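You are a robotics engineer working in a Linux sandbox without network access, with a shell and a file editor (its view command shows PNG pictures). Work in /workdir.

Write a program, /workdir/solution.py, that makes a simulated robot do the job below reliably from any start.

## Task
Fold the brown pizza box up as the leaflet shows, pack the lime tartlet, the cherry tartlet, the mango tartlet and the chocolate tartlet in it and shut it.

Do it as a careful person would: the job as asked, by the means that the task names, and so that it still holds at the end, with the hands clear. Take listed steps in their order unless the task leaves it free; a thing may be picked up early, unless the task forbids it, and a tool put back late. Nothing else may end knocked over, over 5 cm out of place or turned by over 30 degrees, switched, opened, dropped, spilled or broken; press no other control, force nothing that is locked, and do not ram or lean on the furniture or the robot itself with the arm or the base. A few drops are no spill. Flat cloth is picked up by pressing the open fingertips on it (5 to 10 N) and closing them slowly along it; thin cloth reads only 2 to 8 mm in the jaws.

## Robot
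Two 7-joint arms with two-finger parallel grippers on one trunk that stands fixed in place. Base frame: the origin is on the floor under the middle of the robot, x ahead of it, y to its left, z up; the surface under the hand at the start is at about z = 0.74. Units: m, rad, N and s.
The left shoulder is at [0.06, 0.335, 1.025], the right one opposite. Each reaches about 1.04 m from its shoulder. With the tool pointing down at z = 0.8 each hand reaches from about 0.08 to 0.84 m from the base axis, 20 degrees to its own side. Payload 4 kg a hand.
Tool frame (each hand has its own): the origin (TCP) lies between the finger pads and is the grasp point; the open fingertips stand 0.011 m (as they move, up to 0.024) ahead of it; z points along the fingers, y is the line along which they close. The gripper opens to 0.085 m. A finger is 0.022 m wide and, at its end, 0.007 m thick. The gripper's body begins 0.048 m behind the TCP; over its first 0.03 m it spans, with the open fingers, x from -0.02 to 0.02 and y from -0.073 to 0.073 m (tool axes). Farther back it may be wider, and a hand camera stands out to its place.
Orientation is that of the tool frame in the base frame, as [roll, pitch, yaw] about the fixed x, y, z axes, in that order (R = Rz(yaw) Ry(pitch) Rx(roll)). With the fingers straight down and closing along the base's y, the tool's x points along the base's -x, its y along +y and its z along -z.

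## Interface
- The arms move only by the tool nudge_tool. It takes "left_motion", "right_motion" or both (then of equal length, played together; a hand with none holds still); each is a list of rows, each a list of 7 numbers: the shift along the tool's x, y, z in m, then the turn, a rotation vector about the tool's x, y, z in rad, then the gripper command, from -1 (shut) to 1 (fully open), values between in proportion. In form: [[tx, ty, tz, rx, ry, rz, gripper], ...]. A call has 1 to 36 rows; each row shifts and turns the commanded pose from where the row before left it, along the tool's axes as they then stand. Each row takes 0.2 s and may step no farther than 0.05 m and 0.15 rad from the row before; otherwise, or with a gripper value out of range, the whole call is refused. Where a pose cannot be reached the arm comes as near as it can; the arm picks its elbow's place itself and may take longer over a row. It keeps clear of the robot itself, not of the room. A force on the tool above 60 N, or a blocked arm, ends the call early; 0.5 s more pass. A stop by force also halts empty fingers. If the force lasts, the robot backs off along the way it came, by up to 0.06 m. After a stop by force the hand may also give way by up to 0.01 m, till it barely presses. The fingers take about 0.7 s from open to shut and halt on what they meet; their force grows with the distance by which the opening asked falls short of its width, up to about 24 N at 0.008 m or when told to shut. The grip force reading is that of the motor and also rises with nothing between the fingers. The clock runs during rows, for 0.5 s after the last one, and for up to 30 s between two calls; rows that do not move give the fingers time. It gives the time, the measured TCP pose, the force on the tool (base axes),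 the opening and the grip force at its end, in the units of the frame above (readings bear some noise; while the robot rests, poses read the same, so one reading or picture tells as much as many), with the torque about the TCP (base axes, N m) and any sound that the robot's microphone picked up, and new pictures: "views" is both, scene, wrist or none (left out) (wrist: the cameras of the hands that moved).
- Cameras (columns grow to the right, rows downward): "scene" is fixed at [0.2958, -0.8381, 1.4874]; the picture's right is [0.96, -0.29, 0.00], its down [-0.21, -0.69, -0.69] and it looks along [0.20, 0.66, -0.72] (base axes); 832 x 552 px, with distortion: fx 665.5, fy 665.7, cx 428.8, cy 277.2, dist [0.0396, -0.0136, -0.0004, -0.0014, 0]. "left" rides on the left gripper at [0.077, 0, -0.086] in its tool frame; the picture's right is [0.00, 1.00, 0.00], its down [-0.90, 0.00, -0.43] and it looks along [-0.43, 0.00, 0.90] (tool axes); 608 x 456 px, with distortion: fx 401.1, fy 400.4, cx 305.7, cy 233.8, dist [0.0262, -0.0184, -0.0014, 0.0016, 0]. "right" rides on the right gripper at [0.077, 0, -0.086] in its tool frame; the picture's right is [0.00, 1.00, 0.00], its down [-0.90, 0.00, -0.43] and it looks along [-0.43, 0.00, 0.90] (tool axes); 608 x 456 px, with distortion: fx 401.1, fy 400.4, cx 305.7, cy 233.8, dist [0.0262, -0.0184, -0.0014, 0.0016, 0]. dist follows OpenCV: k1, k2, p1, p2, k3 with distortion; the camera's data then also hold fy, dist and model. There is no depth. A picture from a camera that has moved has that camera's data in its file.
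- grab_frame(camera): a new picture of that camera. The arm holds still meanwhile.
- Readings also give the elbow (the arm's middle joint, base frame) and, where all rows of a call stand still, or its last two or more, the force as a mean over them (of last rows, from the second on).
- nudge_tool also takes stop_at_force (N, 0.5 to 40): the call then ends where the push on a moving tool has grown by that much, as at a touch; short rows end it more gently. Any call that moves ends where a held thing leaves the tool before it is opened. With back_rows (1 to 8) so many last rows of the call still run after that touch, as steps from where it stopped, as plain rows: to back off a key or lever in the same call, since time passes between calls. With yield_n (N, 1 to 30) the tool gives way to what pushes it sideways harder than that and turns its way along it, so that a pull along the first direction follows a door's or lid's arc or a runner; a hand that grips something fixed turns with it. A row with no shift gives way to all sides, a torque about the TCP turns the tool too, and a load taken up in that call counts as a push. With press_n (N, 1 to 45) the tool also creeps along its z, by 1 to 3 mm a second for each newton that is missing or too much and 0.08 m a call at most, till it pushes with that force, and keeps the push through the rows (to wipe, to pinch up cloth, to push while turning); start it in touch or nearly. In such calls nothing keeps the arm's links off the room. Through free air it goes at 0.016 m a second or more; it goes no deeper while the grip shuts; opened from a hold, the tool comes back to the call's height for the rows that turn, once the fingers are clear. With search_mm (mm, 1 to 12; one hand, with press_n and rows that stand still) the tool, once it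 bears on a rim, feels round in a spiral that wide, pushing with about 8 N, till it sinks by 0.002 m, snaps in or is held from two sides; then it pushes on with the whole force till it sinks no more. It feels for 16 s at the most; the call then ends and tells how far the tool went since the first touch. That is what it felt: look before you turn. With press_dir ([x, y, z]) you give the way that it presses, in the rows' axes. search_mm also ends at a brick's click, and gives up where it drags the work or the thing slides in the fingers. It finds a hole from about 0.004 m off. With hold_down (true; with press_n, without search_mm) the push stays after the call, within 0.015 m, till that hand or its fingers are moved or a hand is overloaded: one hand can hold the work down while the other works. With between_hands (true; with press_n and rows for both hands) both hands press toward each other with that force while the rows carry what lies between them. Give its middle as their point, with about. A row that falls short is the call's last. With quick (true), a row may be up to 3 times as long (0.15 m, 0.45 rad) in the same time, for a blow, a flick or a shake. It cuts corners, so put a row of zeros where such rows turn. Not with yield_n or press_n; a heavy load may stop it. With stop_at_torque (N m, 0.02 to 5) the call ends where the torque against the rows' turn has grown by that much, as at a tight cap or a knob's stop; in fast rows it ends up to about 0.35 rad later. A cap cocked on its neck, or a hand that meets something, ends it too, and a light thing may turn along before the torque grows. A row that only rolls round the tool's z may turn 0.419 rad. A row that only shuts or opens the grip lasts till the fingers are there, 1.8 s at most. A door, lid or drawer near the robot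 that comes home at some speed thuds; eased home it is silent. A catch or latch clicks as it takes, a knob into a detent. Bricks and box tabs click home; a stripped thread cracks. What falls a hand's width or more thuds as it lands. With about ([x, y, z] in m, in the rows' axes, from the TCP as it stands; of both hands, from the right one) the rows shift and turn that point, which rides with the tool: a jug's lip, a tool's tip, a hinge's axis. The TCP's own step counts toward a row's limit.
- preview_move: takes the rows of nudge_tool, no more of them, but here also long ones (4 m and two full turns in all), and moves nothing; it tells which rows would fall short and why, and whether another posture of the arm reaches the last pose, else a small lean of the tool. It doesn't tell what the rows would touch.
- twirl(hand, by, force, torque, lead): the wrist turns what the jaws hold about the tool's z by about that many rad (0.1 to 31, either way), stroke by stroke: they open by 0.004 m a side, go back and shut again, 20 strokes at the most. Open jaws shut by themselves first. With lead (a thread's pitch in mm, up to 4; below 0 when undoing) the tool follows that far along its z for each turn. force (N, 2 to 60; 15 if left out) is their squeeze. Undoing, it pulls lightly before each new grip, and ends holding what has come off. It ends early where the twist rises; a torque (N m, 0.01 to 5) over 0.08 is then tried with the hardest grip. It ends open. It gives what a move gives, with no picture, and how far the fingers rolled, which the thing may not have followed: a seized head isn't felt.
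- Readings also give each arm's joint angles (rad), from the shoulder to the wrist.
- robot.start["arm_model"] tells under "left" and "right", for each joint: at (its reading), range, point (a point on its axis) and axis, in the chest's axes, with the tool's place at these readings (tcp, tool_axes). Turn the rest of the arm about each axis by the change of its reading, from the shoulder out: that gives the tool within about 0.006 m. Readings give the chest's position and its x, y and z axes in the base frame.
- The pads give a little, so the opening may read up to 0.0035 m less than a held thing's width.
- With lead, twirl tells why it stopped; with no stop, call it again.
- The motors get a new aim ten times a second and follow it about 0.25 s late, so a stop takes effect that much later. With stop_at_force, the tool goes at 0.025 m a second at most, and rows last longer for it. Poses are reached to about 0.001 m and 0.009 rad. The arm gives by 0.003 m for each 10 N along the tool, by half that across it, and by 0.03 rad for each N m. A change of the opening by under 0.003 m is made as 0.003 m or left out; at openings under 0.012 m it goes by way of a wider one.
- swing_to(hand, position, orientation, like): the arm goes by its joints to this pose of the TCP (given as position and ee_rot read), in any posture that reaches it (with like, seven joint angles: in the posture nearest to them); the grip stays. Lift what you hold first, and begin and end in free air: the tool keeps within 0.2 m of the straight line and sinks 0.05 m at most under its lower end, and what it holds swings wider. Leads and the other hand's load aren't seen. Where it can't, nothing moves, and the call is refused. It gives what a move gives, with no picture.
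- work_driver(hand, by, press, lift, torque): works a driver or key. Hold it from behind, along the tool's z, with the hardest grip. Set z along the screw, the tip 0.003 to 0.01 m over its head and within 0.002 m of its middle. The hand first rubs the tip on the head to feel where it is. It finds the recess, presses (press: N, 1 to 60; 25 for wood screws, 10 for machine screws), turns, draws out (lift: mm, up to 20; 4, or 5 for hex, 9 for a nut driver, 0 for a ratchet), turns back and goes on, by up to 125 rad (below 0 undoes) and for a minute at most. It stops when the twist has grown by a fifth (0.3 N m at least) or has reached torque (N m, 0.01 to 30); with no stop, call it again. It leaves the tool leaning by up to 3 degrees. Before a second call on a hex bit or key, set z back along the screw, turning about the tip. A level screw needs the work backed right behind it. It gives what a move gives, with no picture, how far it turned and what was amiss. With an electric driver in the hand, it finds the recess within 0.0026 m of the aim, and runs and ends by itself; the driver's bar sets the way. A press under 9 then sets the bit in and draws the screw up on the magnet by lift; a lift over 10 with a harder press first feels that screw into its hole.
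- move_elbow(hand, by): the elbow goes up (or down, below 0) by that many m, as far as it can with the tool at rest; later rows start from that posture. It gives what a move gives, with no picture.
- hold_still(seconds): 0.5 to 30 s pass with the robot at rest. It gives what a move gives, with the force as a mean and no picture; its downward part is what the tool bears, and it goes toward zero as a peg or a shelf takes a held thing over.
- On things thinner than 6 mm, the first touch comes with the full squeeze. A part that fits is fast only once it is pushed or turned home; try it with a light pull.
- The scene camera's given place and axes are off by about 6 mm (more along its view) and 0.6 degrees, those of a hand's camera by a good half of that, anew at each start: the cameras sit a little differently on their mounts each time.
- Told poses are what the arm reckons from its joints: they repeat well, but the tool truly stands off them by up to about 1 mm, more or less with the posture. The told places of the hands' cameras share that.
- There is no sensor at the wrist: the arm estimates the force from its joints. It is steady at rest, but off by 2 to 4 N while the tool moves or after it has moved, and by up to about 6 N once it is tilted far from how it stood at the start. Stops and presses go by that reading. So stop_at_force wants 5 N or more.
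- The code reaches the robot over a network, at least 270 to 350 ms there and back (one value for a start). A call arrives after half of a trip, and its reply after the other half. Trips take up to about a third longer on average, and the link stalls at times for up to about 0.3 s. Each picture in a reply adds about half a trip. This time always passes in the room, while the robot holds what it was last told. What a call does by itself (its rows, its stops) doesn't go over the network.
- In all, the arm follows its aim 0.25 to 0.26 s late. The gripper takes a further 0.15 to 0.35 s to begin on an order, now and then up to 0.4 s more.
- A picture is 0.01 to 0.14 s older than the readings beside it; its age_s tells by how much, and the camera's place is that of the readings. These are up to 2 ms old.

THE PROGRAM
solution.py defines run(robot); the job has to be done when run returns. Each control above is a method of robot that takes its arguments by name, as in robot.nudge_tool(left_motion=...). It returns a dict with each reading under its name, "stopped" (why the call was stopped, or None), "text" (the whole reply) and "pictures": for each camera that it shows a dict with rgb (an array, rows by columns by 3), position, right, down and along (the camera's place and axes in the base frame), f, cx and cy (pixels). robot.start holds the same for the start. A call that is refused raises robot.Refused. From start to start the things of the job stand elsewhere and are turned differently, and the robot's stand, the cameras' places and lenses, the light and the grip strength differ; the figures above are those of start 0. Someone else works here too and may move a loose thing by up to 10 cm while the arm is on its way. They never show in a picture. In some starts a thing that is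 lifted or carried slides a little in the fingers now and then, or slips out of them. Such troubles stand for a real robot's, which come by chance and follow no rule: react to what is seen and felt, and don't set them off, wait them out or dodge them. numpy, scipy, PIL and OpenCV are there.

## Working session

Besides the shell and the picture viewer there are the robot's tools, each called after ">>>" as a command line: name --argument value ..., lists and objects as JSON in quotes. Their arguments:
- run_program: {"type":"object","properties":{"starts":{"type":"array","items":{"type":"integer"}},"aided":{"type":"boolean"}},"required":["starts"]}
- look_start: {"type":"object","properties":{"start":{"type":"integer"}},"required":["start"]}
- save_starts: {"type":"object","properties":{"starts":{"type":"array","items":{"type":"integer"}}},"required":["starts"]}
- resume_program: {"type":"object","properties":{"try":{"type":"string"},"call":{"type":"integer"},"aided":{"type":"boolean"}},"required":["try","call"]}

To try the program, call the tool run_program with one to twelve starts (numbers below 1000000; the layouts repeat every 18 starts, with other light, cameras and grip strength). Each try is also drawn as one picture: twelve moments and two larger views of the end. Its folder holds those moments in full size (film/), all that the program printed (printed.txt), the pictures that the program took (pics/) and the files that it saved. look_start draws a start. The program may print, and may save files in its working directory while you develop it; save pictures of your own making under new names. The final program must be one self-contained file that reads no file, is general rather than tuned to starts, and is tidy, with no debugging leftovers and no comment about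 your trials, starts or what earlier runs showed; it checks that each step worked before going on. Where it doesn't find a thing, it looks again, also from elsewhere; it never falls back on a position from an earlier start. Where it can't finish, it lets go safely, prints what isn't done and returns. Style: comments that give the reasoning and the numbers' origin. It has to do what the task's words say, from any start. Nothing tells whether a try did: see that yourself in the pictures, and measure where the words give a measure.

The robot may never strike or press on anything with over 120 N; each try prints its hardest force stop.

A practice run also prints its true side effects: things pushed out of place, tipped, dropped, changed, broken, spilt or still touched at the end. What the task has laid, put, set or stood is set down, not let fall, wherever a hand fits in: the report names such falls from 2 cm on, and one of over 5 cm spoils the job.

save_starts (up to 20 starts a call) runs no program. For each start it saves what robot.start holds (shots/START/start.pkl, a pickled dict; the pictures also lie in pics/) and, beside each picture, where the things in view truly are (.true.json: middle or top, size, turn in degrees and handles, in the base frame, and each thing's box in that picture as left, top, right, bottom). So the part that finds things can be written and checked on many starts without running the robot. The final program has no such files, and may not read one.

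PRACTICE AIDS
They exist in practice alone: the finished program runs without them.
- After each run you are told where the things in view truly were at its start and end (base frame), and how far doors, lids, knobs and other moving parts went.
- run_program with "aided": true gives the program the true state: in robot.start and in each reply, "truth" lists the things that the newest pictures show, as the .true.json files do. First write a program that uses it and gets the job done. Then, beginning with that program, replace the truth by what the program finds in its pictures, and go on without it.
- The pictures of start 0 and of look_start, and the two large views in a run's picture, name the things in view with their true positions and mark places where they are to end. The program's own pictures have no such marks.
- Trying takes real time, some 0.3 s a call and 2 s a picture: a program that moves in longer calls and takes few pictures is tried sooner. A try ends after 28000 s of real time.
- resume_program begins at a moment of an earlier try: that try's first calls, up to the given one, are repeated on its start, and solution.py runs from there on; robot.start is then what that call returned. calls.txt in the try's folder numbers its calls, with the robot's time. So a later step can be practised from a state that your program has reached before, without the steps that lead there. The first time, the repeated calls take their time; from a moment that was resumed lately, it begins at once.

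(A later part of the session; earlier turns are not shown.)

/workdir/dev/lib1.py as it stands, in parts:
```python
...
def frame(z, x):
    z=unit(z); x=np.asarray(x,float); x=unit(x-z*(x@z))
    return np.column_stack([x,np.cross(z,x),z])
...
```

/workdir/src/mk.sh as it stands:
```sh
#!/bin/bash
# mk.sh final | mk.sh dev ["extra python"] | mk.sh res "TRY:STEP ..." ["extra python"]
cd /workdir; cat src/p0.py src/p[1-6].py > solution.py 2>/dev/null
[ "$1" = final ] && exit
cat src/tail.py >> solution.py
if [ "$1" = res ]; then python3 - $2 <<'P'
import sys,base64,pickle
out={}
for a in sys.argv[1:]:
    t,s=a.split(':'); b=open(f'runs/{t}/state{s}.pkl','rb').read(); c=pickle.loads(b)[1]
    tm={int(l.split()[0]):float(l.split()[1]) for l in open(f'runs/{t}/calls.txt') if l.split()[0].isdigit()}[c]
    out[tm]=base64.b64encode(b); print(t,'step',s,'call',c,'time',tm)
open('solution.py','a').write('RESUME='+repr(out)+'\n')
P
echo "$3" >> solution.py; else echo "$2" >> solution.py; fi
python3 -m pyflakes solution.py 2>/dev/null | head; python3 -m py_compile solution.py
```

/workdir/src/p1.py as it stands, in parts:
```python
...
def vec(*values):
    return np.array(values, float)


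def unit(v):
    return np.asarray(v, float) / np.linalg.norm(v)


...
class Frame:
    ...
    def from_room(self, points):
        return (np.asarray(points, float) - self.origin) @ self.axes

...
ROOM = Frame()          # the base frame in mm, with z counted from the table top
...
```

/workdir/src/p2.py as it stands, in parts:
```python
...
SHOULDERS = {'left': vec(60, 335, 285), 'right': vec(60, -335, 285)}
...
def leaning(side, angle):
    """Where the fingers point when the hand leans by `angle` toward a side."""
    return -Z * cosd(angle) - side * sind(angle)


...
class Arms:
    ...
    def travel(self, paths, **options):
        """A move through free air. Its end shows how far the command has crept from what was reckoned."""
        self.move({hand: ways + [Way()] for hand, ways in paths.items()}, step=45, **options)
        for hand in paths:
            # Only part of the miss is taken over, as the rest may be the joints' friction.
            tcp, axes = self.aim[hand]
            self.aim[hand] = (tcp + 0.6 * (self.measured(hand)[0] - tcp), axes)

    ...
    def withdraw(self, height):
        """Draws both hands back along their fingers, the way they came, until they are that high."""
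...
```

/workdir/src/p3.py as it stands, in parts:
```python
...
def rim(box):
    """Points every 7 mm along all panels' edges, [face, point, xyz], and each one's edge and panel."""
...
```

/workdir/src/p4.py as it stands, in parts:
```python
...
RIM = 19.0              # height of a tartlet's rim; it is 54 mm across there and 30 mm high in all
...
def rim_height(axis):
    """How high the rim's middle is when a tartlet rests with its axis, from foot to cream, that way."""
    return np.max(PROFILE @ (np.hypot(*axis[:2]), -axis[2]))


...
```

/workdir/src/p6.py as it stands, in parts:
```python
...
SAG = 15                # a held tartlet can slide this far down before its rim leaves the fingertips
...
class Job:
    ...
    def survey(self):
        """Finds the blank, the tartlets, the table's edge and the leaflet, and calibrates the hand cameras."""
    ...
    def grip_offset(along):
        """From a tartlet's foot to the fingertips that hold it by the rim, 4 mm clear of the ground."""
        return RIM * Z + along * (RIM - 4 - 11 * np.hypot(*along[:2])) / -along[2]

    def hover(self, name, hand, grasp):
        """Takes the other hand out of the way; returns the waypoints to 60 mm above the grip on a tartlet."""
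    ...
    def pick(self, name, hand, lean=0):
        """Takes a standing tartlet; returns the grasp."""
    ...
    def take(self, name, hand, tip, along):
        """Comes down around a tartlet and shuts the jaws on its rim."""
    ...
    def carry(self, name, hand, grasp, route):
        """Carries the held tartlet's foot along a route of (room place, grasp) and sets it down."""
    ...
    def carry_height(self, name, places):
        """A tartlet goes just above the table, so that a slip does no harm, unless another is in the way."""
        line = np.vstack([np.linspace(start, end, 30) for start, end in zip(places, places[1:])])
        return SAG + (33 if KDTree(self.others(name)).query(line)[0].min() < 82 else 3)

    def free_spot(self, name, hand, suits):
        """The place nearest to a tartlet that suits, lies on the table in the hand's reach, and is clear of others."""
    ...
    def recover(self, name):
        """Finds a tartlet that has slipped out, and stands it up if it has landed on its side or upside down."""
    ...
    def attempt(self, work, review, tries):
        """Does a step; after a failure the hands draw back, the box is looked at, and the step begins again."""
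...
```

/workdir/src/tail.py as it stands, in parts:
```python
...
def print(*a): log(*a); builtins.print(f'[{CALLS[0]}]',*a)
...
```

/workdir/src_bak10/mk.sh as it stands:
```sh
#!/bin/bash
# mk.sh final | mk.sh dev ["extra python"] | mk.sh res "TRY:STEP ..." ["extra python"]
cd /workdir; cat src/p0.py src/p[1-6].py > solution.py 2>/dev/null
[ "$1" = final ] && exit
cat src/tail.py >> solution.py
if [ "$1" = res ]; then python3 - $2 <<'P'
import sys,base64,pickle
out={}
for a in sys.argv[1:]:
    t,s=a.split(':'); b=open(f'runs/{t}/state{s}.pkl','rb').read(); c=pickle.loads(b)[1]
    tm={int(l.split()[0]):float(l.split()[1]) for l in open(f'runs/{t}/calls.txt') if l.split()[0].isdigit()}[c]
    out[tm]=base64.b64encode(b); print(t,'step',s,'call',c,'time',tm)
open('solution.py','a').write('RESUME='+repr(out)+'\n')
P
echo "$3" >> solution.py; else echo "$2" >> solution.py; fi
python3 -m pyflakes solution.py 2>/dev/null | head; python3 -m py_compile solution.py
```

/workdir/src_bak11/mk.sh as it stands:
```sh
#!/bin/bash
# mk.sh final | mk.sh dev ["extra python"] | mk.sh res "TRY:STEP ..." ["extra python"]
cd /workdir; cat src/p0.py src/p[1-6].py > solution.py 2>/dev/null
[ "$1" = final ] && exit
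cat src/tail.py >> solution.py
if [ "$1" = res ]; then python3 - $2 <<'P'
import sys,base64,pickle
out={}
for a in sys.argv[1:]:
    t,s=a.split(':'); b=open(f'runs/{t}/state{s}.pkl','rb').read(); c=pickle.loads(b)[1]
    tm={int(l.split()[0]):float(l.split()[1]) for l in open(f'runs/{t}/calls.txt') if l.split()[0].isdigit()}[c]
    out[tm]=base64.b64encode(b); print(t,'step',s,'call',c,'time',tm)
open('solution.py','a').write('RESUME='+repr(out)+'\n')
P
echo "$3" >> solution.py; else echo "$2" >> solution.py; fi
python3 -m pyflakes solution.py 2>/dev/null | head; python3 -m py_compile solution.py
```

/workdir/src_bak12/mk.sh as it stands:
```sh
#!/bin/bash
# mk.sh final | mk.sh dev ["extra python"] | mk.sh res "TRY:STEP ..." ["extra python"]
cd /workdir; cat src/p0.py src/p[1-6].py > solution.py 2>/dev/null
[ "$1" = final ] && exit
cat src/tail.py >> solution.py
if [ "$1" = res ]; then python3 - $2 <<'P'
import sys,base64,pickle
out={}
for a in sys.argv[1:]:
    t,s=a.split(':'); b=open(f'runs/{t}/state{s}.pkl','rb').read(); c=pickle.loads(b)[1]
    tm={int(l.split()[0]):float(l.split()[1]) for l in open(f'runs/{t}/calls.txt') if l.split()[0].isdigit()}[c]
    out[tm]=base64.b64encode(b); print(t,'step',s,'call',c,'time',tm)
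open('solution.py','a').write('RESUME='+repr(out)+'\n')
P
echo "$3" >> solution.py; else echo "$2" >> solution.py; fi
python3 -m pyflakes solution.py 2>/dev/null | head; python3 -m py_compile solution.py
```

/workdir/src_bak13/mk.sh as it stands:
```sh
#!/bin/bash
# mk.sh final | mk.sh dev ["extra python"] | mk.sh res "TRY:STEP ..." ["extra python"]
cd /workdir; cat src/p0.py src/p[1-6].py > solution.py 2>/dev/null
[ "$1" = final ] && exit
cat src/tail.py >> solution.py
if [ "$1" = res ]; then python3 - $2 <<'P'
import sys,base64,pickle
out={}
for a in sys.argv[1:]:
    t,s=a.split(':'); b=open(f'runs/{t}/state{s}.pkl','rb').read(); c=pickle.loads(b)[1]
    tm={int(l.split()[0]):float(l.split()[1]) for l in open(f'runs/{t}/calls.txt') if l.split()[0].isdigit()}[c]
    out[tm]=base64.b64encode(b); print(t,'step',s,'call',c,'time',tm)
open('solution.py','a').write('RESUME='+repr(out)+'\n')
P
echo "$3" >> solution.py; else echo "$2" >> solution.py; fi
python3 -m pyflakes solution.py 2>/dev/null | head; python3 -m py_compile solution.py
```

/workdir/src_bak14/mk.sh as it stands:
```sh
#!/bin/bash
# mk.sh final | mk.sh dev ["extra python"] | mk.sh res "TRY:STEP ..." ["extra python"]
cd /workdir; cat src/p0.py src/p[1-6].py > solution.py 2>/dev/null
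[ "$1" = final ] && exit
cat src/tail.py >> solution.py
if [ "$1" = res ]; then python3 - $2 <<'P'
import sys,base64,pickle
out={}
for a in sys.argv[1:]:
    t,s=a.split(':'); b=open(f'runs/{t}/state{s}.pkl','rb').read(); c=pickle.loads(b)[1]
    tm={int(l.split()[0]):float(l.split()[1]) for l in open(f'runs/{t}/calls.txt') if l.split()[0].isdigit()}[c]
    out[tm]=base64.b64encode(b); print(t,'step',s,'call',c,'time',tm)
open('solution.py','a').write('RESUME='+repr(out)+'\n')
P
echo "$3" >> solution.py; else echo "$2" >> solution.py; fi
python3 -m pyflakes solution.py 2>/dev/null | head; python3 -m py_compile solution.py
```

```bash
cd /workdir && sed -n 200,420p src/p6.py
```

```text
        arms.move({hand: [Way(tip + self.ground(tip) * Z - advance), Way(rows=2)]}, stop_at_force=8)
        for _ in range(4):
            if not arms.jaws(hand, gap) or self.gripping(hand, 19):     # they have bounced
                arms.jaws(hand, 70)
            elif self.gripping(hand, 3):
                return
            else:
                gap = GRIPS[name] - 3       # for a tartlet that has a dent
        self.let_go(name, hand)
        raise Trouble('the %s tartlet is not in the fingers' % name)

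    def gripping(self, hand, force=1.5):
        """Whether something of a tartlet's width is held; empty jaws at rest read under 1 N."""
        return 41 < self.arms.opening(hand) < 56 and self.arms.reply[hand + '_grip_force'] >= force

    def ground(self, place):
        """The height of what lies under a place: card or the table."""
        x, y, _ = self.box.frame.from_room(place)
        flat = self.box.folds['back'] < 10
        return CARD if abs(x) < 91 and -97 < y < (323 if flat else 97) else 0

    def carry(self, name, hand, grasp, route):
        """Carries the held tartlet's foot along a route of (room place, grasp) and sets it down."""
        arms = self.arms
        route = [(vec(*self.tartlets[name][:2], route[0][0][2]), grasp)] + route
        ways = [Way(place + self.grip_offset(along), along, camera, rows=2) for place, (along, camera) in route]
        try:
            try:
                arms.move({hand: ways[:-1]}, step=25)
            except Trouble:
                # One that has only slid in the fingers is set down and taken anew, but not on top of a wall.
                if not self.gripping(hand) or arms.tip(hand)[2] < ways[-2].tip[2] - 10:
                    raise
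                arms.move({hand: ways[-2:-1]}, step=25)
            with suppress(Trouble):     # one that has slid touches down early
                arms.move({hand: [ways[-1], Way()]}, stop_at_force=8)
            if not self.gripping(hand):
                raise Trouble('the %s tartlet slipped out' % name)
            if arms.tip(hand)[2] > ways[-1].tip[2] + SAG + 5:
                arms.move({hand: ways[-2::-1]}, step=25)
                raise Trouble('something stands where the %s tartlet is to go' % name)
        except Trouble:
            self.fallen.add(name)
            self.lost = name
            raise
        finally:
            # Also after a stop: a tartlet that is still held is lowered until it stands, never let fall.
            self.let_go(name, hand)

    def let_go(self, name, hand):
        arms = self.arms
        offset = self.grip_offset(arms.measured(hand)[1][:, 2])
        place = (arms.tip(hand) - offset) * vec(1, 1, 0)
        down = place + offset + self.ground(place) * Z
        if self.gripping(hand) and arms.tip(hand)[2] > down[2] + 3:
            with suppress(Trouble):
                arms.move({hand: [Way(down)]}, stop_at_force=6)
        self.tartlets[name] = place
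        arms.jaws(hand, 63)
        arms.move({hand: [Way(arms.tip(hand) + 10 * Z, rows=2), Way(arms.tip(hand) + 65 * Z)]})

    def carry_height(self, name, places):
        """A tartlet goes just above the table, so that a slip does no harm, unless another is in the way."""
        line = np.vstack([np.linspace(start, end, 30) for start, end in zip(places, places[1:])])
        return SAG + (33 if KDTree(self.others(name)).query(line)[0].min() < 82 else 3)

    def free_spot(self, name, hand, suits):
        """The place nearest to a tartlet that suits, lies on the table in the hand's reach, and is clear of others."""
        free = GRID[::3, ::3][mean_over(self.table.top, 0, 45)[::3, ::3] > 0.98]
        free = free[suits(free) & (KDTree(self.others(name)).query(free)[0] > 100)]
        for place in free[np.argsort(np.linalg.norm(free - self.tartlets[name], axis=1))]:
            if place[0] > 370 and abs(place[1]) < 540 and not self.arms.overreach(hand, place + 60 * Z).any():
                return place
        raise Trouble('no room to set the %s tartlet aside' % name)

    def make_room(self, frames, margin):
        """Sets aside any tartlet that the box, going through these places, or the fingers at its edges would hit."""
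        pegs = [place + 8 * out for across in SIDES for place, out, _ in in_nooks(across)]
        outline = np.vstack([np.vstack([rim(Box(frame, self.box.folds))[0][0, ::3], frame.to_room(pegs)])[:, :2]
                             for frame in frames])
        spots = frames[-1].to_room(BITE_SPOTS)[:, :2]

        def clearance(places):
            """Beyond the tartlet's radius of 27 mm, the card gets 5 mm and a finger 21."""
            places = places[..., :2]
            return np.minimum(KDTree(outline).query(places)[0] - 32, KDTree(spots).query(places)[0] - 48)

        for name in FILLINGS:
            if clearance(self.tartlets[name]) >= margin:
                continue
            hand = 'left' if self.tartlets[name][1] > 0 else 'right'
            self.arms.frame = ROOM
            spot = self.free_spot(name, hand, lambda places: clearance(places) > margin + 15)
            grasp = self.pick(name, hand)
            height = self.carry_height(name, [self.tartlets[name], spot])
            self.carry(name, hand, grasp, [(spot + height * Z, grasp), (spot, grasp)])
            self.look()

    def recover(self, name):
        """Finds a tartlet that has slipped out, and stands it up if it has landed on its side or upside down."""
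        for _ in range(6):
            self.sighted.discard(name)
            pictures = sum(self.lookouts(), [])
            self.table.top |= Table(pictures, self.box, self.tartlets).top
            near = self.tartlets[name]
            if name not in self.sighted:
                taken = KDTree(np.vstack([self.others(name), self.table.leaflet])).query(GRID)[0] < 45
                near, score = find_stray(pictures, self.box, ~taken & (GRID[..., 0] > self.table.edge - 10)
                                         & (np.linalg.norm(GRID - near, axis=2) < 300))
                print('  stray', near, score)
                if score < 0.2:
                    raise Trouble('not in sight: the %s tartlet' % name)
            fits = fit_tartlet(pictures, self.box, near)
            _, self.tartlets[name], axis = max(fits, key=lambda fit: fit[0])
            print('  fit', name in self.sighted, summary(fits))
            if axis[2] > 0.9:
                self.lost = None
                return
            self.turn_up(name, axis)
        raise Trouble('the %s tartlet does not stand up' % name)

    def turn_up(self, name, axis):
        """Takes a tipped tartlet across its rim's level diameter and turns it about that, by up to a quarter turn.

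        The hand needs room to lean for that, and its reach only allows it square to the line from the shoulder.
        So a tartlet that doesn't lie that way on a free part of the table is first brought there.
        """
        self.arms.frame, frame, place, edges = ROOM, self.box.frame, self.tartlets[name], rim(self.box)[0][0, ::3]
        x, y, _ = frame.from_room(place)
        hand = self.rear if y > 100 else self.front
        shoulder = SHOULDERS[hand] * vec(1, 1, 0)

        def roomy(places):
            """The camera comes low 130 mm from the fingertips; from there the hand and the arm slope up."""
            room = np.linalg.norm(places[:, None, :2] - edges[:, :2], axis=2) - 0.9 * edges[:, 2]
            return (room.min(1) > 130) & (np.linalg.norm(places - shoulder, axis=1) < 600) & (places @ shoulder > 0)

        spot = self.free_spot(name, hand, roomy)
        square = unit(np.cross(spot - shoulder, np.sign(shoulder[1]) * Z))
        camera = unit(axis * vec(1, 1, 0)) if axis[2] > -0.99 else square
        camera = camera * np.sign(camera @ inward(hand, 65))    # the wrist turns from 25 degrees outward to 155 inward
        tilt = np.degrees(np.arctan2(axis @ camera, axis[2]))
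        ready = np.linalg.norm(spot - place) < 40 and camera @ square > cosd(25)
        grasp = along, _ = self.grasp_for(name, hand, np.clip(tilt / 2, *LEANS) if ready else 0, camera)
        lean = np.degrees(np.arcsin(-along @ camera))
        last = np.clip(lean - tilt, *LEANS) if ready else lean
        # The grip is that for a standing tartlet, raised with the rim, or lowered by the 2 mm that the ground allows.
        raised = max(rim_height(axis) - RIM, -2)
        self.arms.travel({hand: self.hover(name, hand, grasp)})
        self.take(name, hand, place + self.grip_offset(along) + raised * Z, along)
        end = leaning(camera if ready else square, last), camera if ready else square
        if ready:
            route, spot = [(place + (SAG + 3) * Z, end)], place
            raised = rim_height(-leaning(camera, tilt + last - lean)) - RIM
        else:
            clear = frame.to_room((x, max(y, 300) if y > 100 else min(y, -143), 0))
            low = self.carry_height(name, [place, clear, spot]) * Z
            high = (SAG + 50) * Z if max(abs(x), abs(y)) < 97 else low
            route = [(clear + high, grasp), (clear + low, grasp), (spot + low, end)]
        print('  turn', ready, place, spot, 'tilt', tilt, lean, last, raised)
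        self.carry(name, hand, grasp, route + [(spot + raised * Z, end)])

    # ------------------------------------------------------------------ placing the box

    def slide_blank(self, lowest, highest):
        """Slides the blank square in front of the robot, its floor's middle between these x.

        Both pegs take their places against the card, on the better of its two diagonals, and move as one.
        """
        arms, side = self.arms, self.box.frame.hand
        hands, lag = (self.front, self.rear), np.zeros(3)

        def course():
            x, y, _ = pose = self.box.frame.pose
            inset = min((highest - lowest) / 2, 15)
            goal = vec(np.clip(x, lowest + inset, highest - inset), side * np.clip(side * y, -105, -75), 0) - lag
            return [Frame(*between, side) for between in np.linspace(pose, goal, 9)]

        def leeway(pegs):
            """The pegs must stay on the table and off the leaflet, and should be in reach when upright."""
            tips = [(hand, frame.to_room(peg[0])) for frame in frames for hand, peg in zip(hands, pegs)]
            return min(min(tip[0] - self.table.edge,
                           np.linalg.norm(self.table.leaflet - tip, axis=1).min(initial=99) - 20,
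                           30 - np.linalg.norm(arms.overreach(hand, tip)) / 4) for hand, tip in tips)

        def ways(hand, peg):
            place, out, push = peg

            def at(frame, off=0, height=0, force=0 * Z, rows=1):
                tip = frame.to_room(place + off * out)
                along = unit(arms.overreach(hand, tip) - WRIST * Z)
                tip = arms.nearest(hand, tip + (height + 11 * np.hypot(*along[:2])) * Z, along)
                return Way(tip, along, frame.axes @ -X, 0, frame.axes @ force, rows)

            first, last, down = frames[0], frames[-1], push * Z
            return ([self.rise(hand), at(first, 9, 100)],
                    [at(first, 9, 10), at(first, 9, 0, down, 3), Way(), at(first, 0, 0, push, 4), Way()]
                    + [at(frame, 0, 0, push, rows) for frame in frames[1:]]
                    + [Way(rows=2), at(last, 4, 0, down, 2), at(last, 4, 6, rows=2), at(last, 4, 70)])

        for _ in range(4):
            x, y, yaw = self.box.frame.pose
            if lowest <= x <= highest and -120 <= side * y <= -60 and abs(yaw) < 2:
                return
            self.make_room(course()[1:], 8)
            arms.frame, frames = ROOM, course()
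            pegs = max(map(in_nooks, SIDES), key=leeway)
            stride = max(np.linalg.norm(frames[1].to_room(peg[0]) - frames[0].to_room(peg[0])) for peg in pegs)
            rows = 1 + int(stride / 8)
            paths = {hand: ways(hand, peg) for hand, peg in zip(hands, pegs)}
            arms.travel({hand: path[0] for hand, path in paths.items()})
            arms.move({hand: path[1] for hand, path in paths.items()})
            self.box = Box(frames[-1], self.box.folds)
            self.look()
            # The blank has up to 7 mm and 3 degrees of play between the pegs, which the next round allows for.
            lag = np.clip(self.box.frame.pose - frames[-1].pose, -vec(7, 0, 3), vec(7, 0, 3))
        raise Trouble('the blank does not slide into place')

    def place_blank(self):
        """Both arms must reach all edges, and a finger needs 30 mm between the far edge and the leaflet."""
        leaflet, edge = self.table.leaflet, self.table.edge
```

```bash
cd /workdir && cat src/p2.py && cat src/p0.py && cat src/p1.py
```

```text
# --------------------------------------------------------------------------- the arms

SHOULDERS = {'left': vec(60, 335, 285), 'right': vec(60, -335, 285)}
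WRIST = 333             # from the fingertips back to the wrist's middle
REACH = vec(255, 690)   # from shoulder to wrist; the elbow stops at 230, and the arm is straight at 735
POSTURE = [-0.5, 0.2, -0.9, 1.5, 0.1, 1.5, 2.7]     # elbow out; the last joint has room for a quarter turn


def tip_ahead(gap):
    """How far the fingertips stand ahead of the TCP (mm): the fingers swing on a linkage."""
    return np.interp(gap, [0, 12, 25, 40, 55.6, 71, 85], [23.8, 24.4, 23.8, 22.3, 19.8, 15.8, 10.7])


def inward(hand, angle):
    """The level direction toward the robot, turned by `angle` toward the other hand's side."""
    return turned(Z, angle if hand == 'left' else -angle) @ -X


def leaning(side, angle):
    """Where the fingers point when the hand leans by `angle` toward a side."""
    return -Z * cosd(angle) - side * sind(angle)


class Way:
    """A waypoint of the fingertips; what is left out stays as it was.

    along: where the fingers point; camera: the side to which the hand camera stands out;
    push: the force (N) that the fingertips are to exert there; rows: least number of 0.2 s rows.
    """

    def __init__(self, tip=None, along=None, camera=None, gap=None, push=None, rows=1):
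        self.tip, self.along, self.camera = tip, along, camera
        self.gap, self.push, self.rows = gap, push, rows


class Arms:
    """Moves both hands along waypoints that are given in `self.frame`."""

    def __init__(self, robot):
        self.robot, self.reply, self.frame = robot, robot.start, ROOM
        self.model = robot.start['arm_model']
        self.gap = {hand: self.opening(hand) for hand in HANDS}
        self.clicks = 0     # how many the microphone has picked up
        self.forget_aim()

    def forget_aim(self):
        """At the start, and after a call that ends early, the command is where the hands stand."""
        self.aim = {hand: self.measured(hand) for hand in HANDS}    # the pose last commanded
        self.goal = dict(self.aim)                                  # the same without the allowance for a push
        self.push = {hand: np.zeros(3) for hand in HANDS}

    def call(self, control, **arguments):
        try:
            self.reply = control(**arguments)
        except self.robot.Refused as refusal:
            self.forget_aim()
            raise Trouble('a move was refused (%s)' % refusal) from refusal
        self.clicks += sum(line.count('click') for line in self.reply['text'].splitlines() if 'heard' in line)

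    def measured(self, hand):
        return (in_mm(self.reply[hand + '_position']),
                Rotation.from_euler('xyz', self.reply[hand + '_ee_rot']).as_matrix())

    def opening(self, hand):
        return self.reply[hand + '_finger_gap'] * 1000

    def tip(self, hand):
        tcp, axes = self.measured(hand)
        return self.frame.from_room(tcp + axes[:, 2] * tip_ahead(self.opening(hand)))

    def force(self, hand):
        """The force that the hand exerts."""
        return -np.array(self.reply[hand + '_ft_force']) @ self.frame.axes

    def give(self, hand, force):
        """Shift (mm) and turn (rad) by which the arm yields to a force at the fingertips.

        Commanding that much beyond a contact makes the arm a spring that exerts the force. The joints
        yield by 1 and 2 mrad per N m (shoulder and elbow, wrist); the rest is the task's 0.3 mm/N along
        the tool and half that across it.
        """
        model = self.model[hand]
        turn, shift, points, axes = np.eye(3), np.zeros(3), [], []
        for point, axis, at, now in zip(np.array(model['point']), np.array(model['axis']), model['at'],
                                        self.reply[hand + '_joint angles']):
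            points.append(turn @ point + shift)
            axes.append(turn @ unit(axis))
            joint = turned(unit(axis), np.degrees(now - at))
            turn, shift = turn @ joint, shift + turn @ (point - joint @ point)
        tcp, along = turn @ model['tcp'] + shift, turn @ model['tool_axes'][2]
        jacobian = np.vstack([np.cross(axes, tcp - np.array(points)).T, np.transpose(axes)])
        moment = np.cross(along * tip_ahead(0) / 1000, force)
        yields = jacobian @ (vec(1, 1, 1, 1, 2, 2, 2) * 1e-3 * (jacobian.T @ np.r_[force, moment]))
        return yields[:3] * 1000 + 0.15 * (force + along * (along @ force)), yields[3:] + 0.015 * moment

    def plan(self, hand, ways, step):
        """The commanded pose and opening of each row."""
        (tcp, axes), (goal, wanted), gap = self.aim[hand], self.goal[hand], self.gap[hand]
        tip, push, rows = goal + wanted[:, 2] * tip_ahead(gap), self.push[hand], []
        for way in ways:
            gap = gap if way.gap is None else way.gap
            if way.tip is not None:
                tip, push = self.frame.to_room(way.tip), np.zeros(3)
            if way.push is not None:
                push = self.frame.axes @ way.push
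            wanted = tool_axes(wanted[:, 2] if way.along is None else self.frame.axes @ way.along,
                               wanted[:, 0] if way.camera is None else self.frame.axes @ way.camera)
            goal = tip - wanted[:, 2] * tip_ahead(gap)
            shift, turn = self.give(hand, push)
            end, end_axes = goal + shift, Rotation.from_rotvec(turn).as_matrix() @ wanted
            swing = Rotation.from_matrix(axes.T @ end_axes).as_rotvec()
            count = max(way.rows, int(np.ceil(max(np.linalg.norm(end - tcp) / step, np.linalg.norm(swing) / 0.14))))
            rows += [(tcp + (end - tcp) * part, axes @ Rotation.from_rotvec(swing * part).as_matrix(), gap)
                     for part in np.arange(1, count + 1) / count]
            tcp, axes = end, end_axes
        self.goal[hand], self.push[hand] = (goal, wanted), push
        return rows

    def move(self, paths, step=30, **options):
        """Plays the waypoints of one hand or both, at no more than `step` mm a row."""
        plans = {hand: self.plan(hand, ways, step) for hand, ways in paths.items()}
        count = max(map(len, plans.values()))
        for first in range(0, count, 36):
            motions = {}
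            for hand, plan in plans.items():
                rows = motions[hand + '_motion'] = []
                for index in range(first, min(first + 36, count)):
                    (tcp, axes), (end, end_axes, gap) = self.aim[hand], plan[min(index, len(plan) - 1)]
                    row = [*(end - tcp) @ axes / 1000, *Rotation.from_matrix(axes.T @ end_axes).as_rotvec(),
                           np.clip(gap / 42.5 - 1, -1, 1)]
                    rows.append([float(value) for value in row])
                    self.aim[hand], self.gap[hand] = (end, end_axes), gap
            self.call(self.robot.nudge_tool, **motions, **options)
            short = [hand for hand in plans if hand + ' hand out of reach' in self.reply['text']]
            if self.reply['stopped'] or short:
                self.forget_aim()
                raise Trouble('a move ended early (%s)' % (self.reply['stopped'] or 'out of reach'))

    def travel(self, paths, **options):
        """A move through free air. Its end shows how far the command has crept from what was reckoned."""
        self.move({hand: ways + [Way()] for hand, ways in paths.items()}, step=45, **options)
        for hand in paths:
            # Only part of the miss is taken over, as the rest may be the joints' friction.
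            tcp, axes = self.aim[hand]
            self.aim[hand] = (tcp + 0.6 * (self.measured(hand)[0] - tcp), axes)

    def wait(self, seconds):
        self.call(self.robot.hold_still, seconds=seconds)

    def jaws(self, hand, gap):
        """Opens or shuts the jaws in one step while the arm keeps still; tells whether they have come to rest."""
        self.call(self.robot.nudge_tool, **{hand + '_motion': [[0.0] * 6 + [gap / 42.5 - 1]] * 4})
        self.gap[hand], first = gap, self.opening(hand)
        if self.reply['stopped']:       # a bounce at the first touch is taken for a lost grip
            self.forget_aim()
        self.wait(0.5)
        return abs(self.opening(hand) - first) < 1

    def swing(self, hand, tip):
        """Brings a hand, pointing down, to a place by its joints, in the posture that leaves its wrist free to turn."""
        self.call(self.robot.swing_to, hand=hand, position=list((tip + tip_ahead(0) * Z) / 1000 + TABLE_Z * Z),
                  orientation=[np.pi, 0, np.pi], like=POSTURE)
        self.forget_aim()

    def overreach(self, hand, tip, along=-Z):
        """By how much (a level vector) the wrist would stand too far from the shoulder, or too near."""
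        arm = self.frame.to_room(tip) - WRIST * unit(self.frame.axes @ along) - SHOULDERS[hand]
        level, limits = np.hypot(*arm[:2]), np.sqrt(np.maximum(REACH ** 2 - arm[2] ** 2, 0))
        return (level - np.clip(level, *limits)) * unit(arm * vec(1, 1, 0)) @ self.frame.axes

    def nearest(self, hand, tip, along=-Z):
        """The place nearest to `tip`, at its height, that the hand can reach."""
        return tip - self.overreach(hand, tip, along)

    def withdraw(self, height):
        """Draws both hands back along their fingers, the way they came, until they are that high."""
        paths = {}
        for hand in HANDS:
            tip, along = self.tip(hand), self.measured(hand)[1][:, 2] @ self.frame.axes
            back = np.clip((height - tip[2]) / max(-along[2], 0.1), 0, 150)
            paths[hand] = [Way(tip - min(back, 4) * along, rows=2), Way(self.nearest(hand, tip - back * along, along))]
        self.move(paths)

"""Folds a pizza box from its flat blank, packs four tartlets in it and shuts it.

The creases are folded in the leaflet's order: sides, ears, front wall, back wall, the lid's wings and
flap, and last the lid. One hand holds the card down while the shut fingers of the other, used as a
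peg, fold it. Card springs back, so each crease is folded past its place and held there for a while.
The wings and the flap need the table under them for that, so the back wall is folded by swinging the
tray up, and the box lies on its lid until they are done.

The hand cameras find the blank by fitting a model of its panels to its outline, and after each step
the same fit measures the creases.

Lengths are in mm and angles in degrees, except where the robot is spoken to.
"""
from contextlib import suppress

import cv2
import numpy as np
from scipy.spatial import KDTree
from scipy.spatial.transform import Rotation

X, Y, Z = np.eye(3)
TABLE_Z = 0.74          # m, from the task
HANDS = ('left', 'right')


class Trouble(Exception):
    """A step did not go as it should."""


# --------------------------------------------------------------------------- geometry

def vec(*values):
    return np.array(values, float)


def unit(v):
    return np.asarray(v, float) / np.linalg.norm(v)


def sind(angle):
    return np.sin(np.radians(angle))


def cosd(angle):
    return np.cos(np.radians(angle))


def turned(axis, angle):
    """Matrix of a turn by `angle` degrees about a unit axis."""
    return cv2.Rodrigues(np.asarray(axis, float) * np.radians(angle))[0]


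def tool_axes(along, camera):
    """Tool frame whose fingers point `along` and whose camera stands out toward `camera`."""
    z = unit(along)
    x = unit(camera - z * (camera @ z))
    return np.column_stack([x, np.cross(z, x), z])


class Frame:
    """A frame that lies on the table top, in mm and degrees.

    With hand = -1 its y axis is mirrored, so that one set of paths serves for a lid on either side.
    """

    def __init__(self, x=0.0, y=0.0, yaw=0.0, hand=1):
        self.pose, self.hand = vec(x, y, yaw), hand
        self.axes = turned(Z, yaw) @ np.diag([1, hand, 1])
        self.origin = vec(x, y, 0)

    def to_room(self, points):
        return np.asarray(points, float) @ self.axes.T + self.origin

    def from_room(self, points):
        return (np.asarray(points, float) - self.origin) @ self.axes

    def shifted(self, by):
        return Frame(*self.to_room(by)[:2], self.pose[2], self.hand)


ROOM = Frame()          # the base frame in mm, with z counted from the table top


def in_mm(position):
    """A position as the robot tells it, in the room frame."""
    return (np.asarray(position, float) - TABLE_Z * Z) * 1000
```

```bash
cd /workdir && cat > dev/r2.py <<'E'
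def tip_over(job,name,h,times):
    "practice: lays a tartlet on its side (1) or upside down (2)"
    a=job.arms; a.frame=ROOM; sh=SHOULDERS[h]*vec(1,1,0); edges=rim(job.box)[0][0,::3]
    def roomy(places):
        room = np.linalg.norm(places[:, None, :2] - edges[:, :2], axis=2) - 0.9 * edges[:, 2]
        return (room.min(1) > 130) & (np.linalg.norm(places - sh, axis=1) < 600) & (places @ sh > 0)
    spot=job.free_spot(name,h,roomy); sq=unit(np.cross(spot-sh,np.sign(sh[1])*Z))
    g=job.pick(name,h); low=job.carry_height(name,[job.tartlets[name],spot])*Z
    job.carry(name,h,g,[(job.tartlets[name]+low,g),(spot+low,(-Z,sq)),(spot,(-Z,sq))])
    tilt=0
    for i in range(times):
        place=job.tartlets[name]; axis=-leaning(sq,tilt)
        first,last=(40,-50) if i==0 else (40,-50)
        g=(leaning(sq,first),sq); raised=max(rim_height(axis)-RIM,-2)
        a.travel({h:job.hover(name,h,g)}); job.take(name,h,place+job.grip_offset(g[0])+raised*Z,g[0])
        end=(leaning(sq,last),sq); tilt=tilt+last-first
        raised=rim_height(-leaning(sq,tilt))-RIM
        job.carry(name,h,g,[(place+(SAG+3)*Z,end),(place+raised*Z,end)])
        tilt=-68
    job.lost=name; job.fallen.add(name)
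def dump(job,tag):
    d={k:v for k,v in job.__dict__.items() if k!='arms'}; d['box']=(job.box.frame.pose,job.box.frame.hand,job.box.folds); d['table']=(job.table.edge,job.table.leaflet[::7].astype(np.int16),np.packbits(job.table.top))
    pickle.dump((0,CALLS[0],d,None),open(f'state{tag}.pkl','wb'))
def EXP(job,first):
    job.survey(); job.attempt(job.place_blank,(),4)
    for name,times in (('lime',1),('chocolate',2)):
        h=job.rear if job.box.frame.from_room(job.tartlets[name])[1]>100 else job.front
        try:
            tip_over(job,name,h,times); dump(job,name); print('TIPPED',name,job.tartlets[name])
            for i in range(2):
                try: job.recover(name); print('STANDS',name); break
                except Trouble as t: print('trouble',t); job.arms.withdraw(130)
        except Trouble as t:
            print('setup trouble',t)
            with suppress(Trouble): job.arms.withdraw(130)
    return False
E
src/mk.sh dev "$(cat dev/r2.py)" && echo ok
```

```text
ok
```

>>> run_program --starts '[258,260,263,265]'

```text
start 258: the program ran to its end; ended at 226 s after 86 calls; force stops 0; side effects: none; picture: runs/108_start258/film.png
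truly, at the start (base frame, m): brown pizza box middle [0.609, -0.133, 0.741], turned 5.0 degrees; lime tartlet middle [0.512, 0.276, 0.755], turned 56.0 degrees; brown pizza box inside top [0.609, -0.131, 0.743], turned 5.0 degrees; cherry tartlet middle [0.546, -0.415, 0.755], turned -139.0 degrees; mango tartlet middle [0.709, 0.263, 0.755], turned 47.0 degrees; chocolate tartlet middle [0.675, -0.465, 0.755], turned -177.0 degrees; brown pizza box lid flap middle [0.578, 0.205, 0.741], turned to 0.0 degrees (shut 90.0, open 0.0); brown pizza box left lid wing middle [0.484, 0.091, 0.741], turned to 0.0 degrees (shut 90.0, open 0.0); brown pizza box lid middle [0.588, 0.097, 0.741], turned to 0.0 degrees (shut 90.0, open 0.0); brown pizza box right lid wing middle [0.691, 0.11, 0.741], turned to 0.0 degrees (shut 90.0, open 0.0); brown pizza box left back ear middle [0.486, -0.026, 0.741], turned to 0.0 degrees (shut 90.0, open 0.0); brown pizza box back wall middle [0.598, -0.015, 0.741], turned to -0.0 degrees (shut 90.0, open 0.0); brown pizza box left front ear middle [0.508, -0.263, 0.741], turned to 0.0 degrees (shut 90.0, open 0.0); brown pizza box left side middle [0.497, -0.144, 0.741], turned to 0.0 degrees (shut 90.0, open 0.0); brown pizza box front wall middle [0.62, -0.251, 0.741], turned to -0.0 degrees (shut 90.0, open 0.0); brown pizza box wall top middle [0.623, -0.276, 0.741], turned to 0.0 degrees (shut 90.0, open 0.0)
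truly, at the end (base frame, m): brown pizza box middle [0.531, -0.106, 0.741], turned 0.0 degrees; lime tartlet middle [0.473, 0.353, 0.755], turned 153.0 degrees; brown pizza box inside top [0.531, -0.104, 0.743], turned 0.0 degrees; cherry tartlet middle [0.546, -0.415, 0.755], turned -139.0 degrees; mango tartlet middle [0.709, 0.263, 0.755], turned 47.0 degrees; chocolate tartlet middle [0.648, -0.431, 0.755], turned 88.0 degrees; brown pizza box inner wall middle [0.531, -0.273, 0.742], turned to -0.0 degrees (shut 90.0, open 0.0); brown pizza box right front ear middle [0.644, -0.226, 0.742], turned to 0.0 degrees (shut 90.0, open 0.0); brown pizza box wall top middle [0.531, -0.249, 0.742], turned to -0.0 degrees (shut 90.0, open 0.0); brown pizza box front wall middle [0.531, -0.224, 0.742], turned to 0.0 degrees (shut 90.0, open 0.0); brown pizza box right side middle [0.644, -0.106, 0.742], turned to 0.0 degrees (shut 90.0, open 0.0); box leaflet middle [0.937, -0.21, 0.873], turned -107.0 degrees; brown pizza box lid flap middle [0.53, 0.234, 0.741], turned to 0.0 degrees (shut 90.0, open 0.0); brown pizza box left lid wing middle [0.427, 0.128, 0.741], turned to 0.0 degrees (shut 90.0, open 0.0); brown pizza box left side middle [0.418, -0.106, 0.742], turned to 0.0 degrees (shut 90.0, open 0.0); brown pizza box lid middle [0.531, 0.125, 0.741], turned to -0.0 degrees (shut 90.0, open 0.0)
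truly, parts that move: brown pizza box lid flap turns from 90 (shut) to 0 (open) degrees: 0 at the start, 0 to 0 on the way, 0 at the end; brown pizza box left lid wing turns from 90 (shut) to 0 (open) degrees: 0 at the start, 0 to 0 on the way, 0 at the end; brown pizza box lid turns from 90 (shut) to 0 (open) degrees: 0 at the start, 0 to 0 on the way, -0 at the end; brown pizza box right lid wing turns from 90 (shut) to 0 (open) degrees: 0 at the start, 0 to 0 on the way, 0 at the end; brown pizza box left back ear turns from 90 (shut) to 0 (open) degrees: 0 at the start, 0 to 0 on the way, 0 at the end; brown pizza box back wall turns from 90 (shut) to 0 (open) degrees: -0 at the start, -0 to -0 on the way, 0 at the end; brown pizza box left front ear turns from 90 (shut) to 0 (open) degrees: 0 at the start, 0 to 0.1 on the way, 0.1 at the end; brown pizza box left side turns from 90 (shut) to 0 (open) degrees: 0 at the start, 0 to 0 on the way, 0 at the end
[44] TIPPED lime [469.  383.9   0. ]
[49]   fit True  up 5645 [472. 352.] h0 | flat -1860 [472. 355.] h0 | side 3119 [475. 349.] h-60 | tilt -1238 [475. 352.] h-30 |
[49] STANDS lime
[85] setup trouble the chocolate tartlet is not in the fingers

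start 260: the program ran to its end; ended at 189 s after 71 calls; force stops 0; side effects: none; picture: runs/108_start260/film.png
truly, at the start (base frame, m): brown pizza box middle [0.541, -0.139, 0.741], turned -26.0 degrees; lime tartlet middle [0.447, 0.292, 0.755], turned 148.0 degrees; brown pizza box inside top [0.542, -0.138, 0.743], turned -26.0 degrees; cherry tartlet middle [0.506, -0.447, 0.755], turned 179.0 degrees; mango tartlet middle [0.59, 0.35, 0.755], turned -135.0 degrees; chocolate tartlet middle [0.609, -0.472, 0.755], turned 6.0 degrees; brown pizza box left lid wing middle [0.55, 0.117, 0.741], turned to 0.0 degrees (shut 90.0, open 0.0); brown pizza box left back ear middle [0.491, 0.016, 0.741], turned to 0.0 degrees (shut 90.0, open 0.0); brown pizza box lid middle [0.642, 0.069, 0.741], turned to 0.0 degrees (shut 90.0, open 0.0); brown pizza box back wall middle [0.593, -0.033, 0.741], turned to -0.0 degrees (shut 90.0, open 0.0); brown pizza box lid flap middle [0.689, 0.167, 0.741], turned to 0.0 degrees (shut 90.0, open 0.0); brown pizza box inner wall middle [0.468, -0.29, 0.741], turned to 0.0 degrees (shut 90.0, open 0.0); brown pizza box wall top middle [0.479, -0.268, 0.741], turned to 0.0 degrees (shut 90.0, open 0.0); brown pizza box left side middle [0.439, -0.09, 0.741], turned to 0.0 degrees (shut 90.0, open 0.0); brown pizza box front wall middle [0.49, -0.246, 0.741], turned to -0.0 degrees (shut 90.0, open 0.0); brown pizza box right lid wing middle [0.736, 0.026, 0.741], turned to 0.0 degrees (shut 90.0, open 0.0)
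truly, at the end (base frame, m): brown pizza box middle [0.544, -0.107, 0.742], turned -1.0 degrees; lime tartlet middle [0.424, 0.338, 0.755], turned -119.0 degrees; brown pizza box inside top [0.544, -0.105, 0.743], turned -1.0 degrees; cherry tartlet middle [0.506, -0.447, 0.755], turned 179.0 degrees; mango tartlet middle [0.59, 0.35, 0.755], turned -135.0 degrees; chocolate tartlet middle [0.614, -0.447, 0.755], turned -93.0 degrees; brown pizza box inner wall middle [0.541, -0.274, 0.742], turned to 0.1 degrees (shut 90.0, open 0.0); brown pizza box wall top middle [0.542, -0.25, 0.742], turned to 0.0 degrees (shut 90.0, open 0.0); brown pizza box right front ear middle [0.655, -0.229, 0.742], turned to 0.0 degrees (shut 90.0, open 0.0); brown pizza box front wall middle [0.542, -0.225, 0.742], turned to -0.0 degrees (shut 90.0, open 0.0); box leaflet middle [0.877, -0.193, 0.873], turned -108.0 degrees; brown pizza box right side middle [0.657, -0.109, 0.742], turned to -0.0 degrees (shut 90.0, open 0.0); brown pizza box lid flap middle [0.55, 0.233, 0.742], turned to 0.0 degrees (shut 90.0, open 0.0); brown pizza box left side middle [0.431, -0.105, 0.742], turned to -0.0 degrees (shut 90.0, open 0.0); brown pizza box left lid wing middle [0.445, 0.129, 0.742], turned to 0.0 degrees (shut 90.0, open 0.0); brown pizza box lid middle [0.548, 0.125, 0.742], turned to 0.0 degrees (shut 90.0, open 0.0)
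truly, parts that move: brown pizza box left lid wing turns from 90 (shut) to 0 (open) degrees: 0 at the start, 0 to 0 on the way, 0 at the end; brown pizza box left back ear turns from 90 (shut) to 0 (open) degrees: 0 at the start, 0 to 0 on the way, 0 at the end; brown pizza box lid turns from 90 (shut) to 0 (open) degrees: 0 at the start, 0 to 0 on the way, 0 at the end; brown pizza box back wall turns from 90 (shut) to 0 (open) degrees: -0 at the start, -0 to -0 on the way, -0 at the end; brown pizza box lid flap turns from 90 (shut) to 0 (open) degrees: 0 at the start, 0 to 0 on the way, 0 at the end; brown pizza box inner wall turns from 90 (shut) to 0 (open) degrees: 0 at the start, 0 to 0.1 on the way, 0.1 at the end; brown pizza box wall top turns from 90 (shut) to 0 (open) degrees: 0 at the start, 0 to 0 on the way, 0 at the end; brown pizza box left side turns from 90 (shut) to 0 (open) degrees: 0 at the start, 0 to 0 on the way, -0 at the end
[29] TIPPED lime [422.2 366.    0. ]
[34]   fit True  up 6923 [423. 336.] h0 | flat -1914 [426. 339.] h0 | side 4750 [429. 330.] h-45 | tilt -1161 [429. 336.] h-30 |
[34] STANDS lime
[70] setup trouble the chocolate tartlet is not in the fingers

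start 263: the program ran to its end; ended at 187 s after 71 calls; force stops 0; side effects: none; picture: runs/108_start263/film.png
truly, at the start (base frame, m): brown pizza box middle [0.594, 0.064, 0.741], turned 168.0 degrees; lime tartlet middle [0.614, 0.391, 0.755], turned 145.0 degrees; brown pizza box inside top [0.594, 0.062, 0.743], turned 168.0 degrees; cherry tartlet middle [0.48, -0.336, 0.755], turned 38.0 degrees; mango tartlet middle [0.799, 0.408, 0.755], turned -168.0 degrees; chocolate tartlet middle [0.679, -0.344, 0.755], turned -90.0 degrees; brown pizza box lid middle [0.546, -0.162, 0.741], turned to 0.0 degrees (shut 90.0, open 0.0); brown pizza box lid flap middle [0.524, -0.269, 0.741], turned to 0.0 degrees (shut 90.0, open 0.0); brown pizza box right lid wing middle [0.444, -0.144, 0.741], turned to 0.0 degrees (shut 90.0, open 0.0); brown pizza box left lid wing middle [0.647, -0.187, 0.741], turned to 0.0 degrees (shut 90.0, open 0.0); brown pizza box back wall middle [0.57, -0.052, 0.741], turned to -0.0 degrees (shut 90.0, open 0.0); brown pizza box right back ear middle [0.459, -0.028, 0.741], turned to 0.0 degrees (shut 90.0, open 0.0); brown pizza box left back ear middle [0.68, -0.075, 0.741], turned to 0.0 degrees (shut 90.0, open 0.0); brown pizza box right front ear middle [0.509, 0.205, 0.741], turned to -0.0 degrees (shut 90.0, open 0.0); brown pizza box inner wall middle [0.629, 0.228, 0.741], turned to 0.0 degrees (shut 90.0, open 0.0); brown pizza box wall top middle [0.624, 0.204, 0.741], turned to 0.0 degrees (shut 90.0, open 0.0)
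truly, at the end (base frame, m): brown pizza box middle [0.552, 0.075, 0.742], turned 179.0 degrees; lime tartlet middle [0.618, 0.369, 0.755], turned -118.0 degrees; brown pizza box inside top [0.552, 0.073, 0.743], turned 179.0 degrees; cherry tartlet middle [0.48, -0.336, 0.755], turned 38.0 degrees; mango tartlet middle [0.799, 0.408, 0.755], turned -168.0 degrees; chocolate tartlet middle [0.659, -0.371, 0.755], turned 174.0 degrees; brown pizza box lid flap middle [0.549, -0.265, 0.741], turned to 0.0 degrees (shut 90.0, open 0.0); brown pizza box left lid wing middle [0.653, -0.16, 0.742], turned to 0.0 degrees (shut 90.0, open 0.0); brown pizza box lid middle [0.55, -0.156, 0.741], turned to 0.0 degrees (shut 90.0, open 0.0); brown pizza box right lid wing middle [0.446, -0.158, 0.742], turned to 0.0 degrees (shut 90.0, open 0.0); brown pizza box left back ear middle [0.664, -0.044, 0.742], turned to 0.0 degrees (shut 90.0, open 0.0); brown pizza box inner wall middle [0.553, 0.242, 0.742], turned to -0.0 degrees (shut 90.0, open 0.0); brown pizza box right front ear middle [0.44, 0.196, 0.742], turned to 0.0 degrees (shut 90.0, open 0.0); brown pizza box back wall middle [0.551, -0.043, 0.742], turned to -0.0 degrees (shut 90.0, open 0.0); brown pizza box wall top middle [0.553, 0.218, 0.742], turned to -0.0 degrees (shut 90.0, open 0.0); brown pizza box front wall middle [0.553, 0.193, 0.742], turned to 0.0 degrees (shut 90.0, open 0.0)
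truly, parts that move: brown pizza box lid turns from 90 (shut) to 0 (open) degrees: 0 at the start, 0 to 0 on the way, 0 at the end; brown pizza box lid flap turns from 90 (shut) to 0 (open) degrees: 0 at the start, 0 to 0 on the way, 0 at the end; brown pizza box right lid wing turns from 90 (shut) to 0 (open) degrees: 0 at the start, 0 to 0 on the way, 0 at the end; brown pizza box left lid wing turns from 90 (shut) to 0 (open) degrees: 0 at the start, 0 to 0 on the way, 0 at the end; brown pizza box back wall turns from 90 (shut) to 0 (open) degrees: -0 at the start, -0 to -0 on the way, -0 at the end; brown pizza box right back ear turns from 90 (shut) to 0 (open) degrees: 0 at the start, 0 to 0 on the way, 0 at the end; brown pizza box left back ear turns from 90 (shut) to 0 (open) degrees: 0 at the start, 0 to 0 on the way, 0 at the end; brown pizza box right front ear turns from 90 (shut) to 0 (open) degrees: -0 at the start, -0 to -0 on the way, 0 at the end
[29] TIPPED lime [614.3 396.    0. ]
[34]   fit True  up 5561 [617. 370.] h0 | flat -1739 [620. 370.] h0 | side 3408 [614. 367.] h-150 | tilt -1146 [617. 367.] h-120 |
[34] STANDS lime
[70] setup trouble the chocolate tartlet is not in the fingers

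start 265: the program ran to its end; ended at 185 s after 71 calls; force stops 0; side effects: none; picture: runs/108_start265/film.png
truly, at the start (base frame, m): brown pizza box middle [0.594, 0.038, 0.741], turned 21.0 degrees; lime tartlet middle [0.524, 0.456, 0.755], turned 36.0 degrees; brown pizza box inside top [0.593, 0.039, 0.743], turned 21.0 degrees; cherry tartlet middle [0.521, -0.352, 0.755], turned 170.0 degrees; mango tartlet middle [0.764, 0.333, 0.755], turned -83.0 degrees; chocolate tartlet middle [0.637, -0.342, 0.755], turned -146.0 degrees; brown pizza box lid middle [0.51, 0.253, 0.741], turned to 0.0 degrees (shut 90.0, open 0.0); brown pizza box left lid wing middle [0.412, 0.218, 0.741], turned to 0.0 degrees (shut 90.0, open 0.0); brown pizza box back wall middle [0.551, 0.148, 0.741], turned to -0.0 degrees (shut 90.0, open 0.0); brown pizza box left front ear middle [0.532, -0.116, 0.741], turned to 0.0 degrees (shut 90.0, open 0.0); brown pizza box left back ear middle [0.446, 0.106, 0.741], turned to 0.0 degrees (shut 90.0, open 0.0); brown pizza box right lid wing middle [0.606, 0.293, 0.741], turned to 0.0 degrees (shut 90.0, open 0.0); brown pizza box lid flap middle [0.471, 0.354, 0.741], turned to 0.0 degrees (shut 90.0, open 0.0); brown pizza box right back ear middle [0.656, 0.188, 0.741], turned to 0.0 degrees (shut 90.0, open 0.0); brown pizza box inner wall middle [0.654, -0.119, 0.741], turned to 0.0 degrees (shut 90.0, open 0.0); brown pizza box wall top middle [0.646, -0.096, 0.741], turned to 0.0 degrees (shut 90.0, open 0.0)
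truly, at the end (base frame, m): brown pizza box middle [0.549, -0.074, 0.741], turned 0.0 degrees; lime tartlet middle [0.531, 0.427, 0.755], turned 135.0 degrees; brown pizza box inside top [0.549, -0.072, 0.743], turned 0.0 degrees; cherry tartlet middle [0.521, -0.352, 0.755], turned 170.0 degrees; mango tartlet middle [0.764, 0.333, 0.755], turned -83.0 degrees; chocolate tartlet middle [0.654, -0.362, 0.755], turned 117.0 degrees; brown pizza box inner wall middle [0.548, -0.241, 0.742], turned to -0.0 degrees (shut 90.0, open 0.0); brown pizza box right front ear middle [0.662, -0.195, 0.742], turned to 0.0 degrees (shut 90.0, open 0.0); brown pizza box wall top middle [0.549, -0.217, 0.742], turned to -0.0 degrees (shut 90.0, open 0.0); brown pizza box front wall middle [0.549, -0.192, 0.742], turned to 0.0 degrees (shut 90.0, open 0.0); brown pizza box left front ear middle [0.436, -0.194, 0.742], turned to 0.0 degrees (shut 90.0, open 0.0); brown pizza box right side middle [0.663, -0.075, 0.742], turned to 0.0 degrees (shut 90.0, open 0.0); brown pizza box lid flap middle [0.551, 0.266, 0.742], turned to 0.0 degrees (shut 90.0, open 0.0); brown pizza box left side middle [0.436, -0.073, 0.741], turned to 0.0 degrees (shut 90.0, open 0.0); brown pizza box left lid wing middle [0.447, 0.161, 0.742], turned to 0.0 degrees (shut 90.0, open 0.0); brown pizza box lid middle [0.551, 0.157, 0.742], turned to -0.0 degrees (shut 90.0, open 0.0)
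truly, parts that move: brown pizza box lid turns from 90 (shut) to 0 (open) degrees: 0 at the start, 0 to 0 on the way, -0 at the end; brown pizza box left lid wing turns from 90 (shut) to 0 (open) degrees: 0 at the start, 0 to 0 on the way, 0 at the end; brown pizza box back wall turns from 90 (shut) to 0 (open) degrees: -0 at the start, -0 to -0 on the way, 0 at the end; brown pizza box left front ear turns from 90 (shut) to 0 (open) degrees: 0 at the start, 0 to 0 on the way, 0 at the end; brown pizza box left back ear turns from 90 (shut) to 0 (open) degrees: 0 at the start, 0 to 0 on the way, 0 at the end; brown pizza box right lid wing turns from 90 (shut) to 0 (open) degrees: 0 at the start, 0 to 0 on the way, -0 at the end; brown pizza box lid flap turns from 90 (shut) to 0 (open) degrees: 0 at the start, 0 to 0 on the way, 0 at the end; brown pizza box right back ear turns from 90 (shut) to 0 (open) degrees: 0 at the start, 0 to 0.1 on the way, 0.1 at the end
[29] TIPPED lime [524.2 456.3   0. ]
[34]   fit True  up 4106 [532. 426.] h0 | flat -1234 [529. 429.] h0 | side 2533 [529. 426.] h-90 | tilt -836 [529. 423.] h-90 |
[34] STANDS lime
[70] setup trouble the chocolate tartlet is not in the fingers
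```

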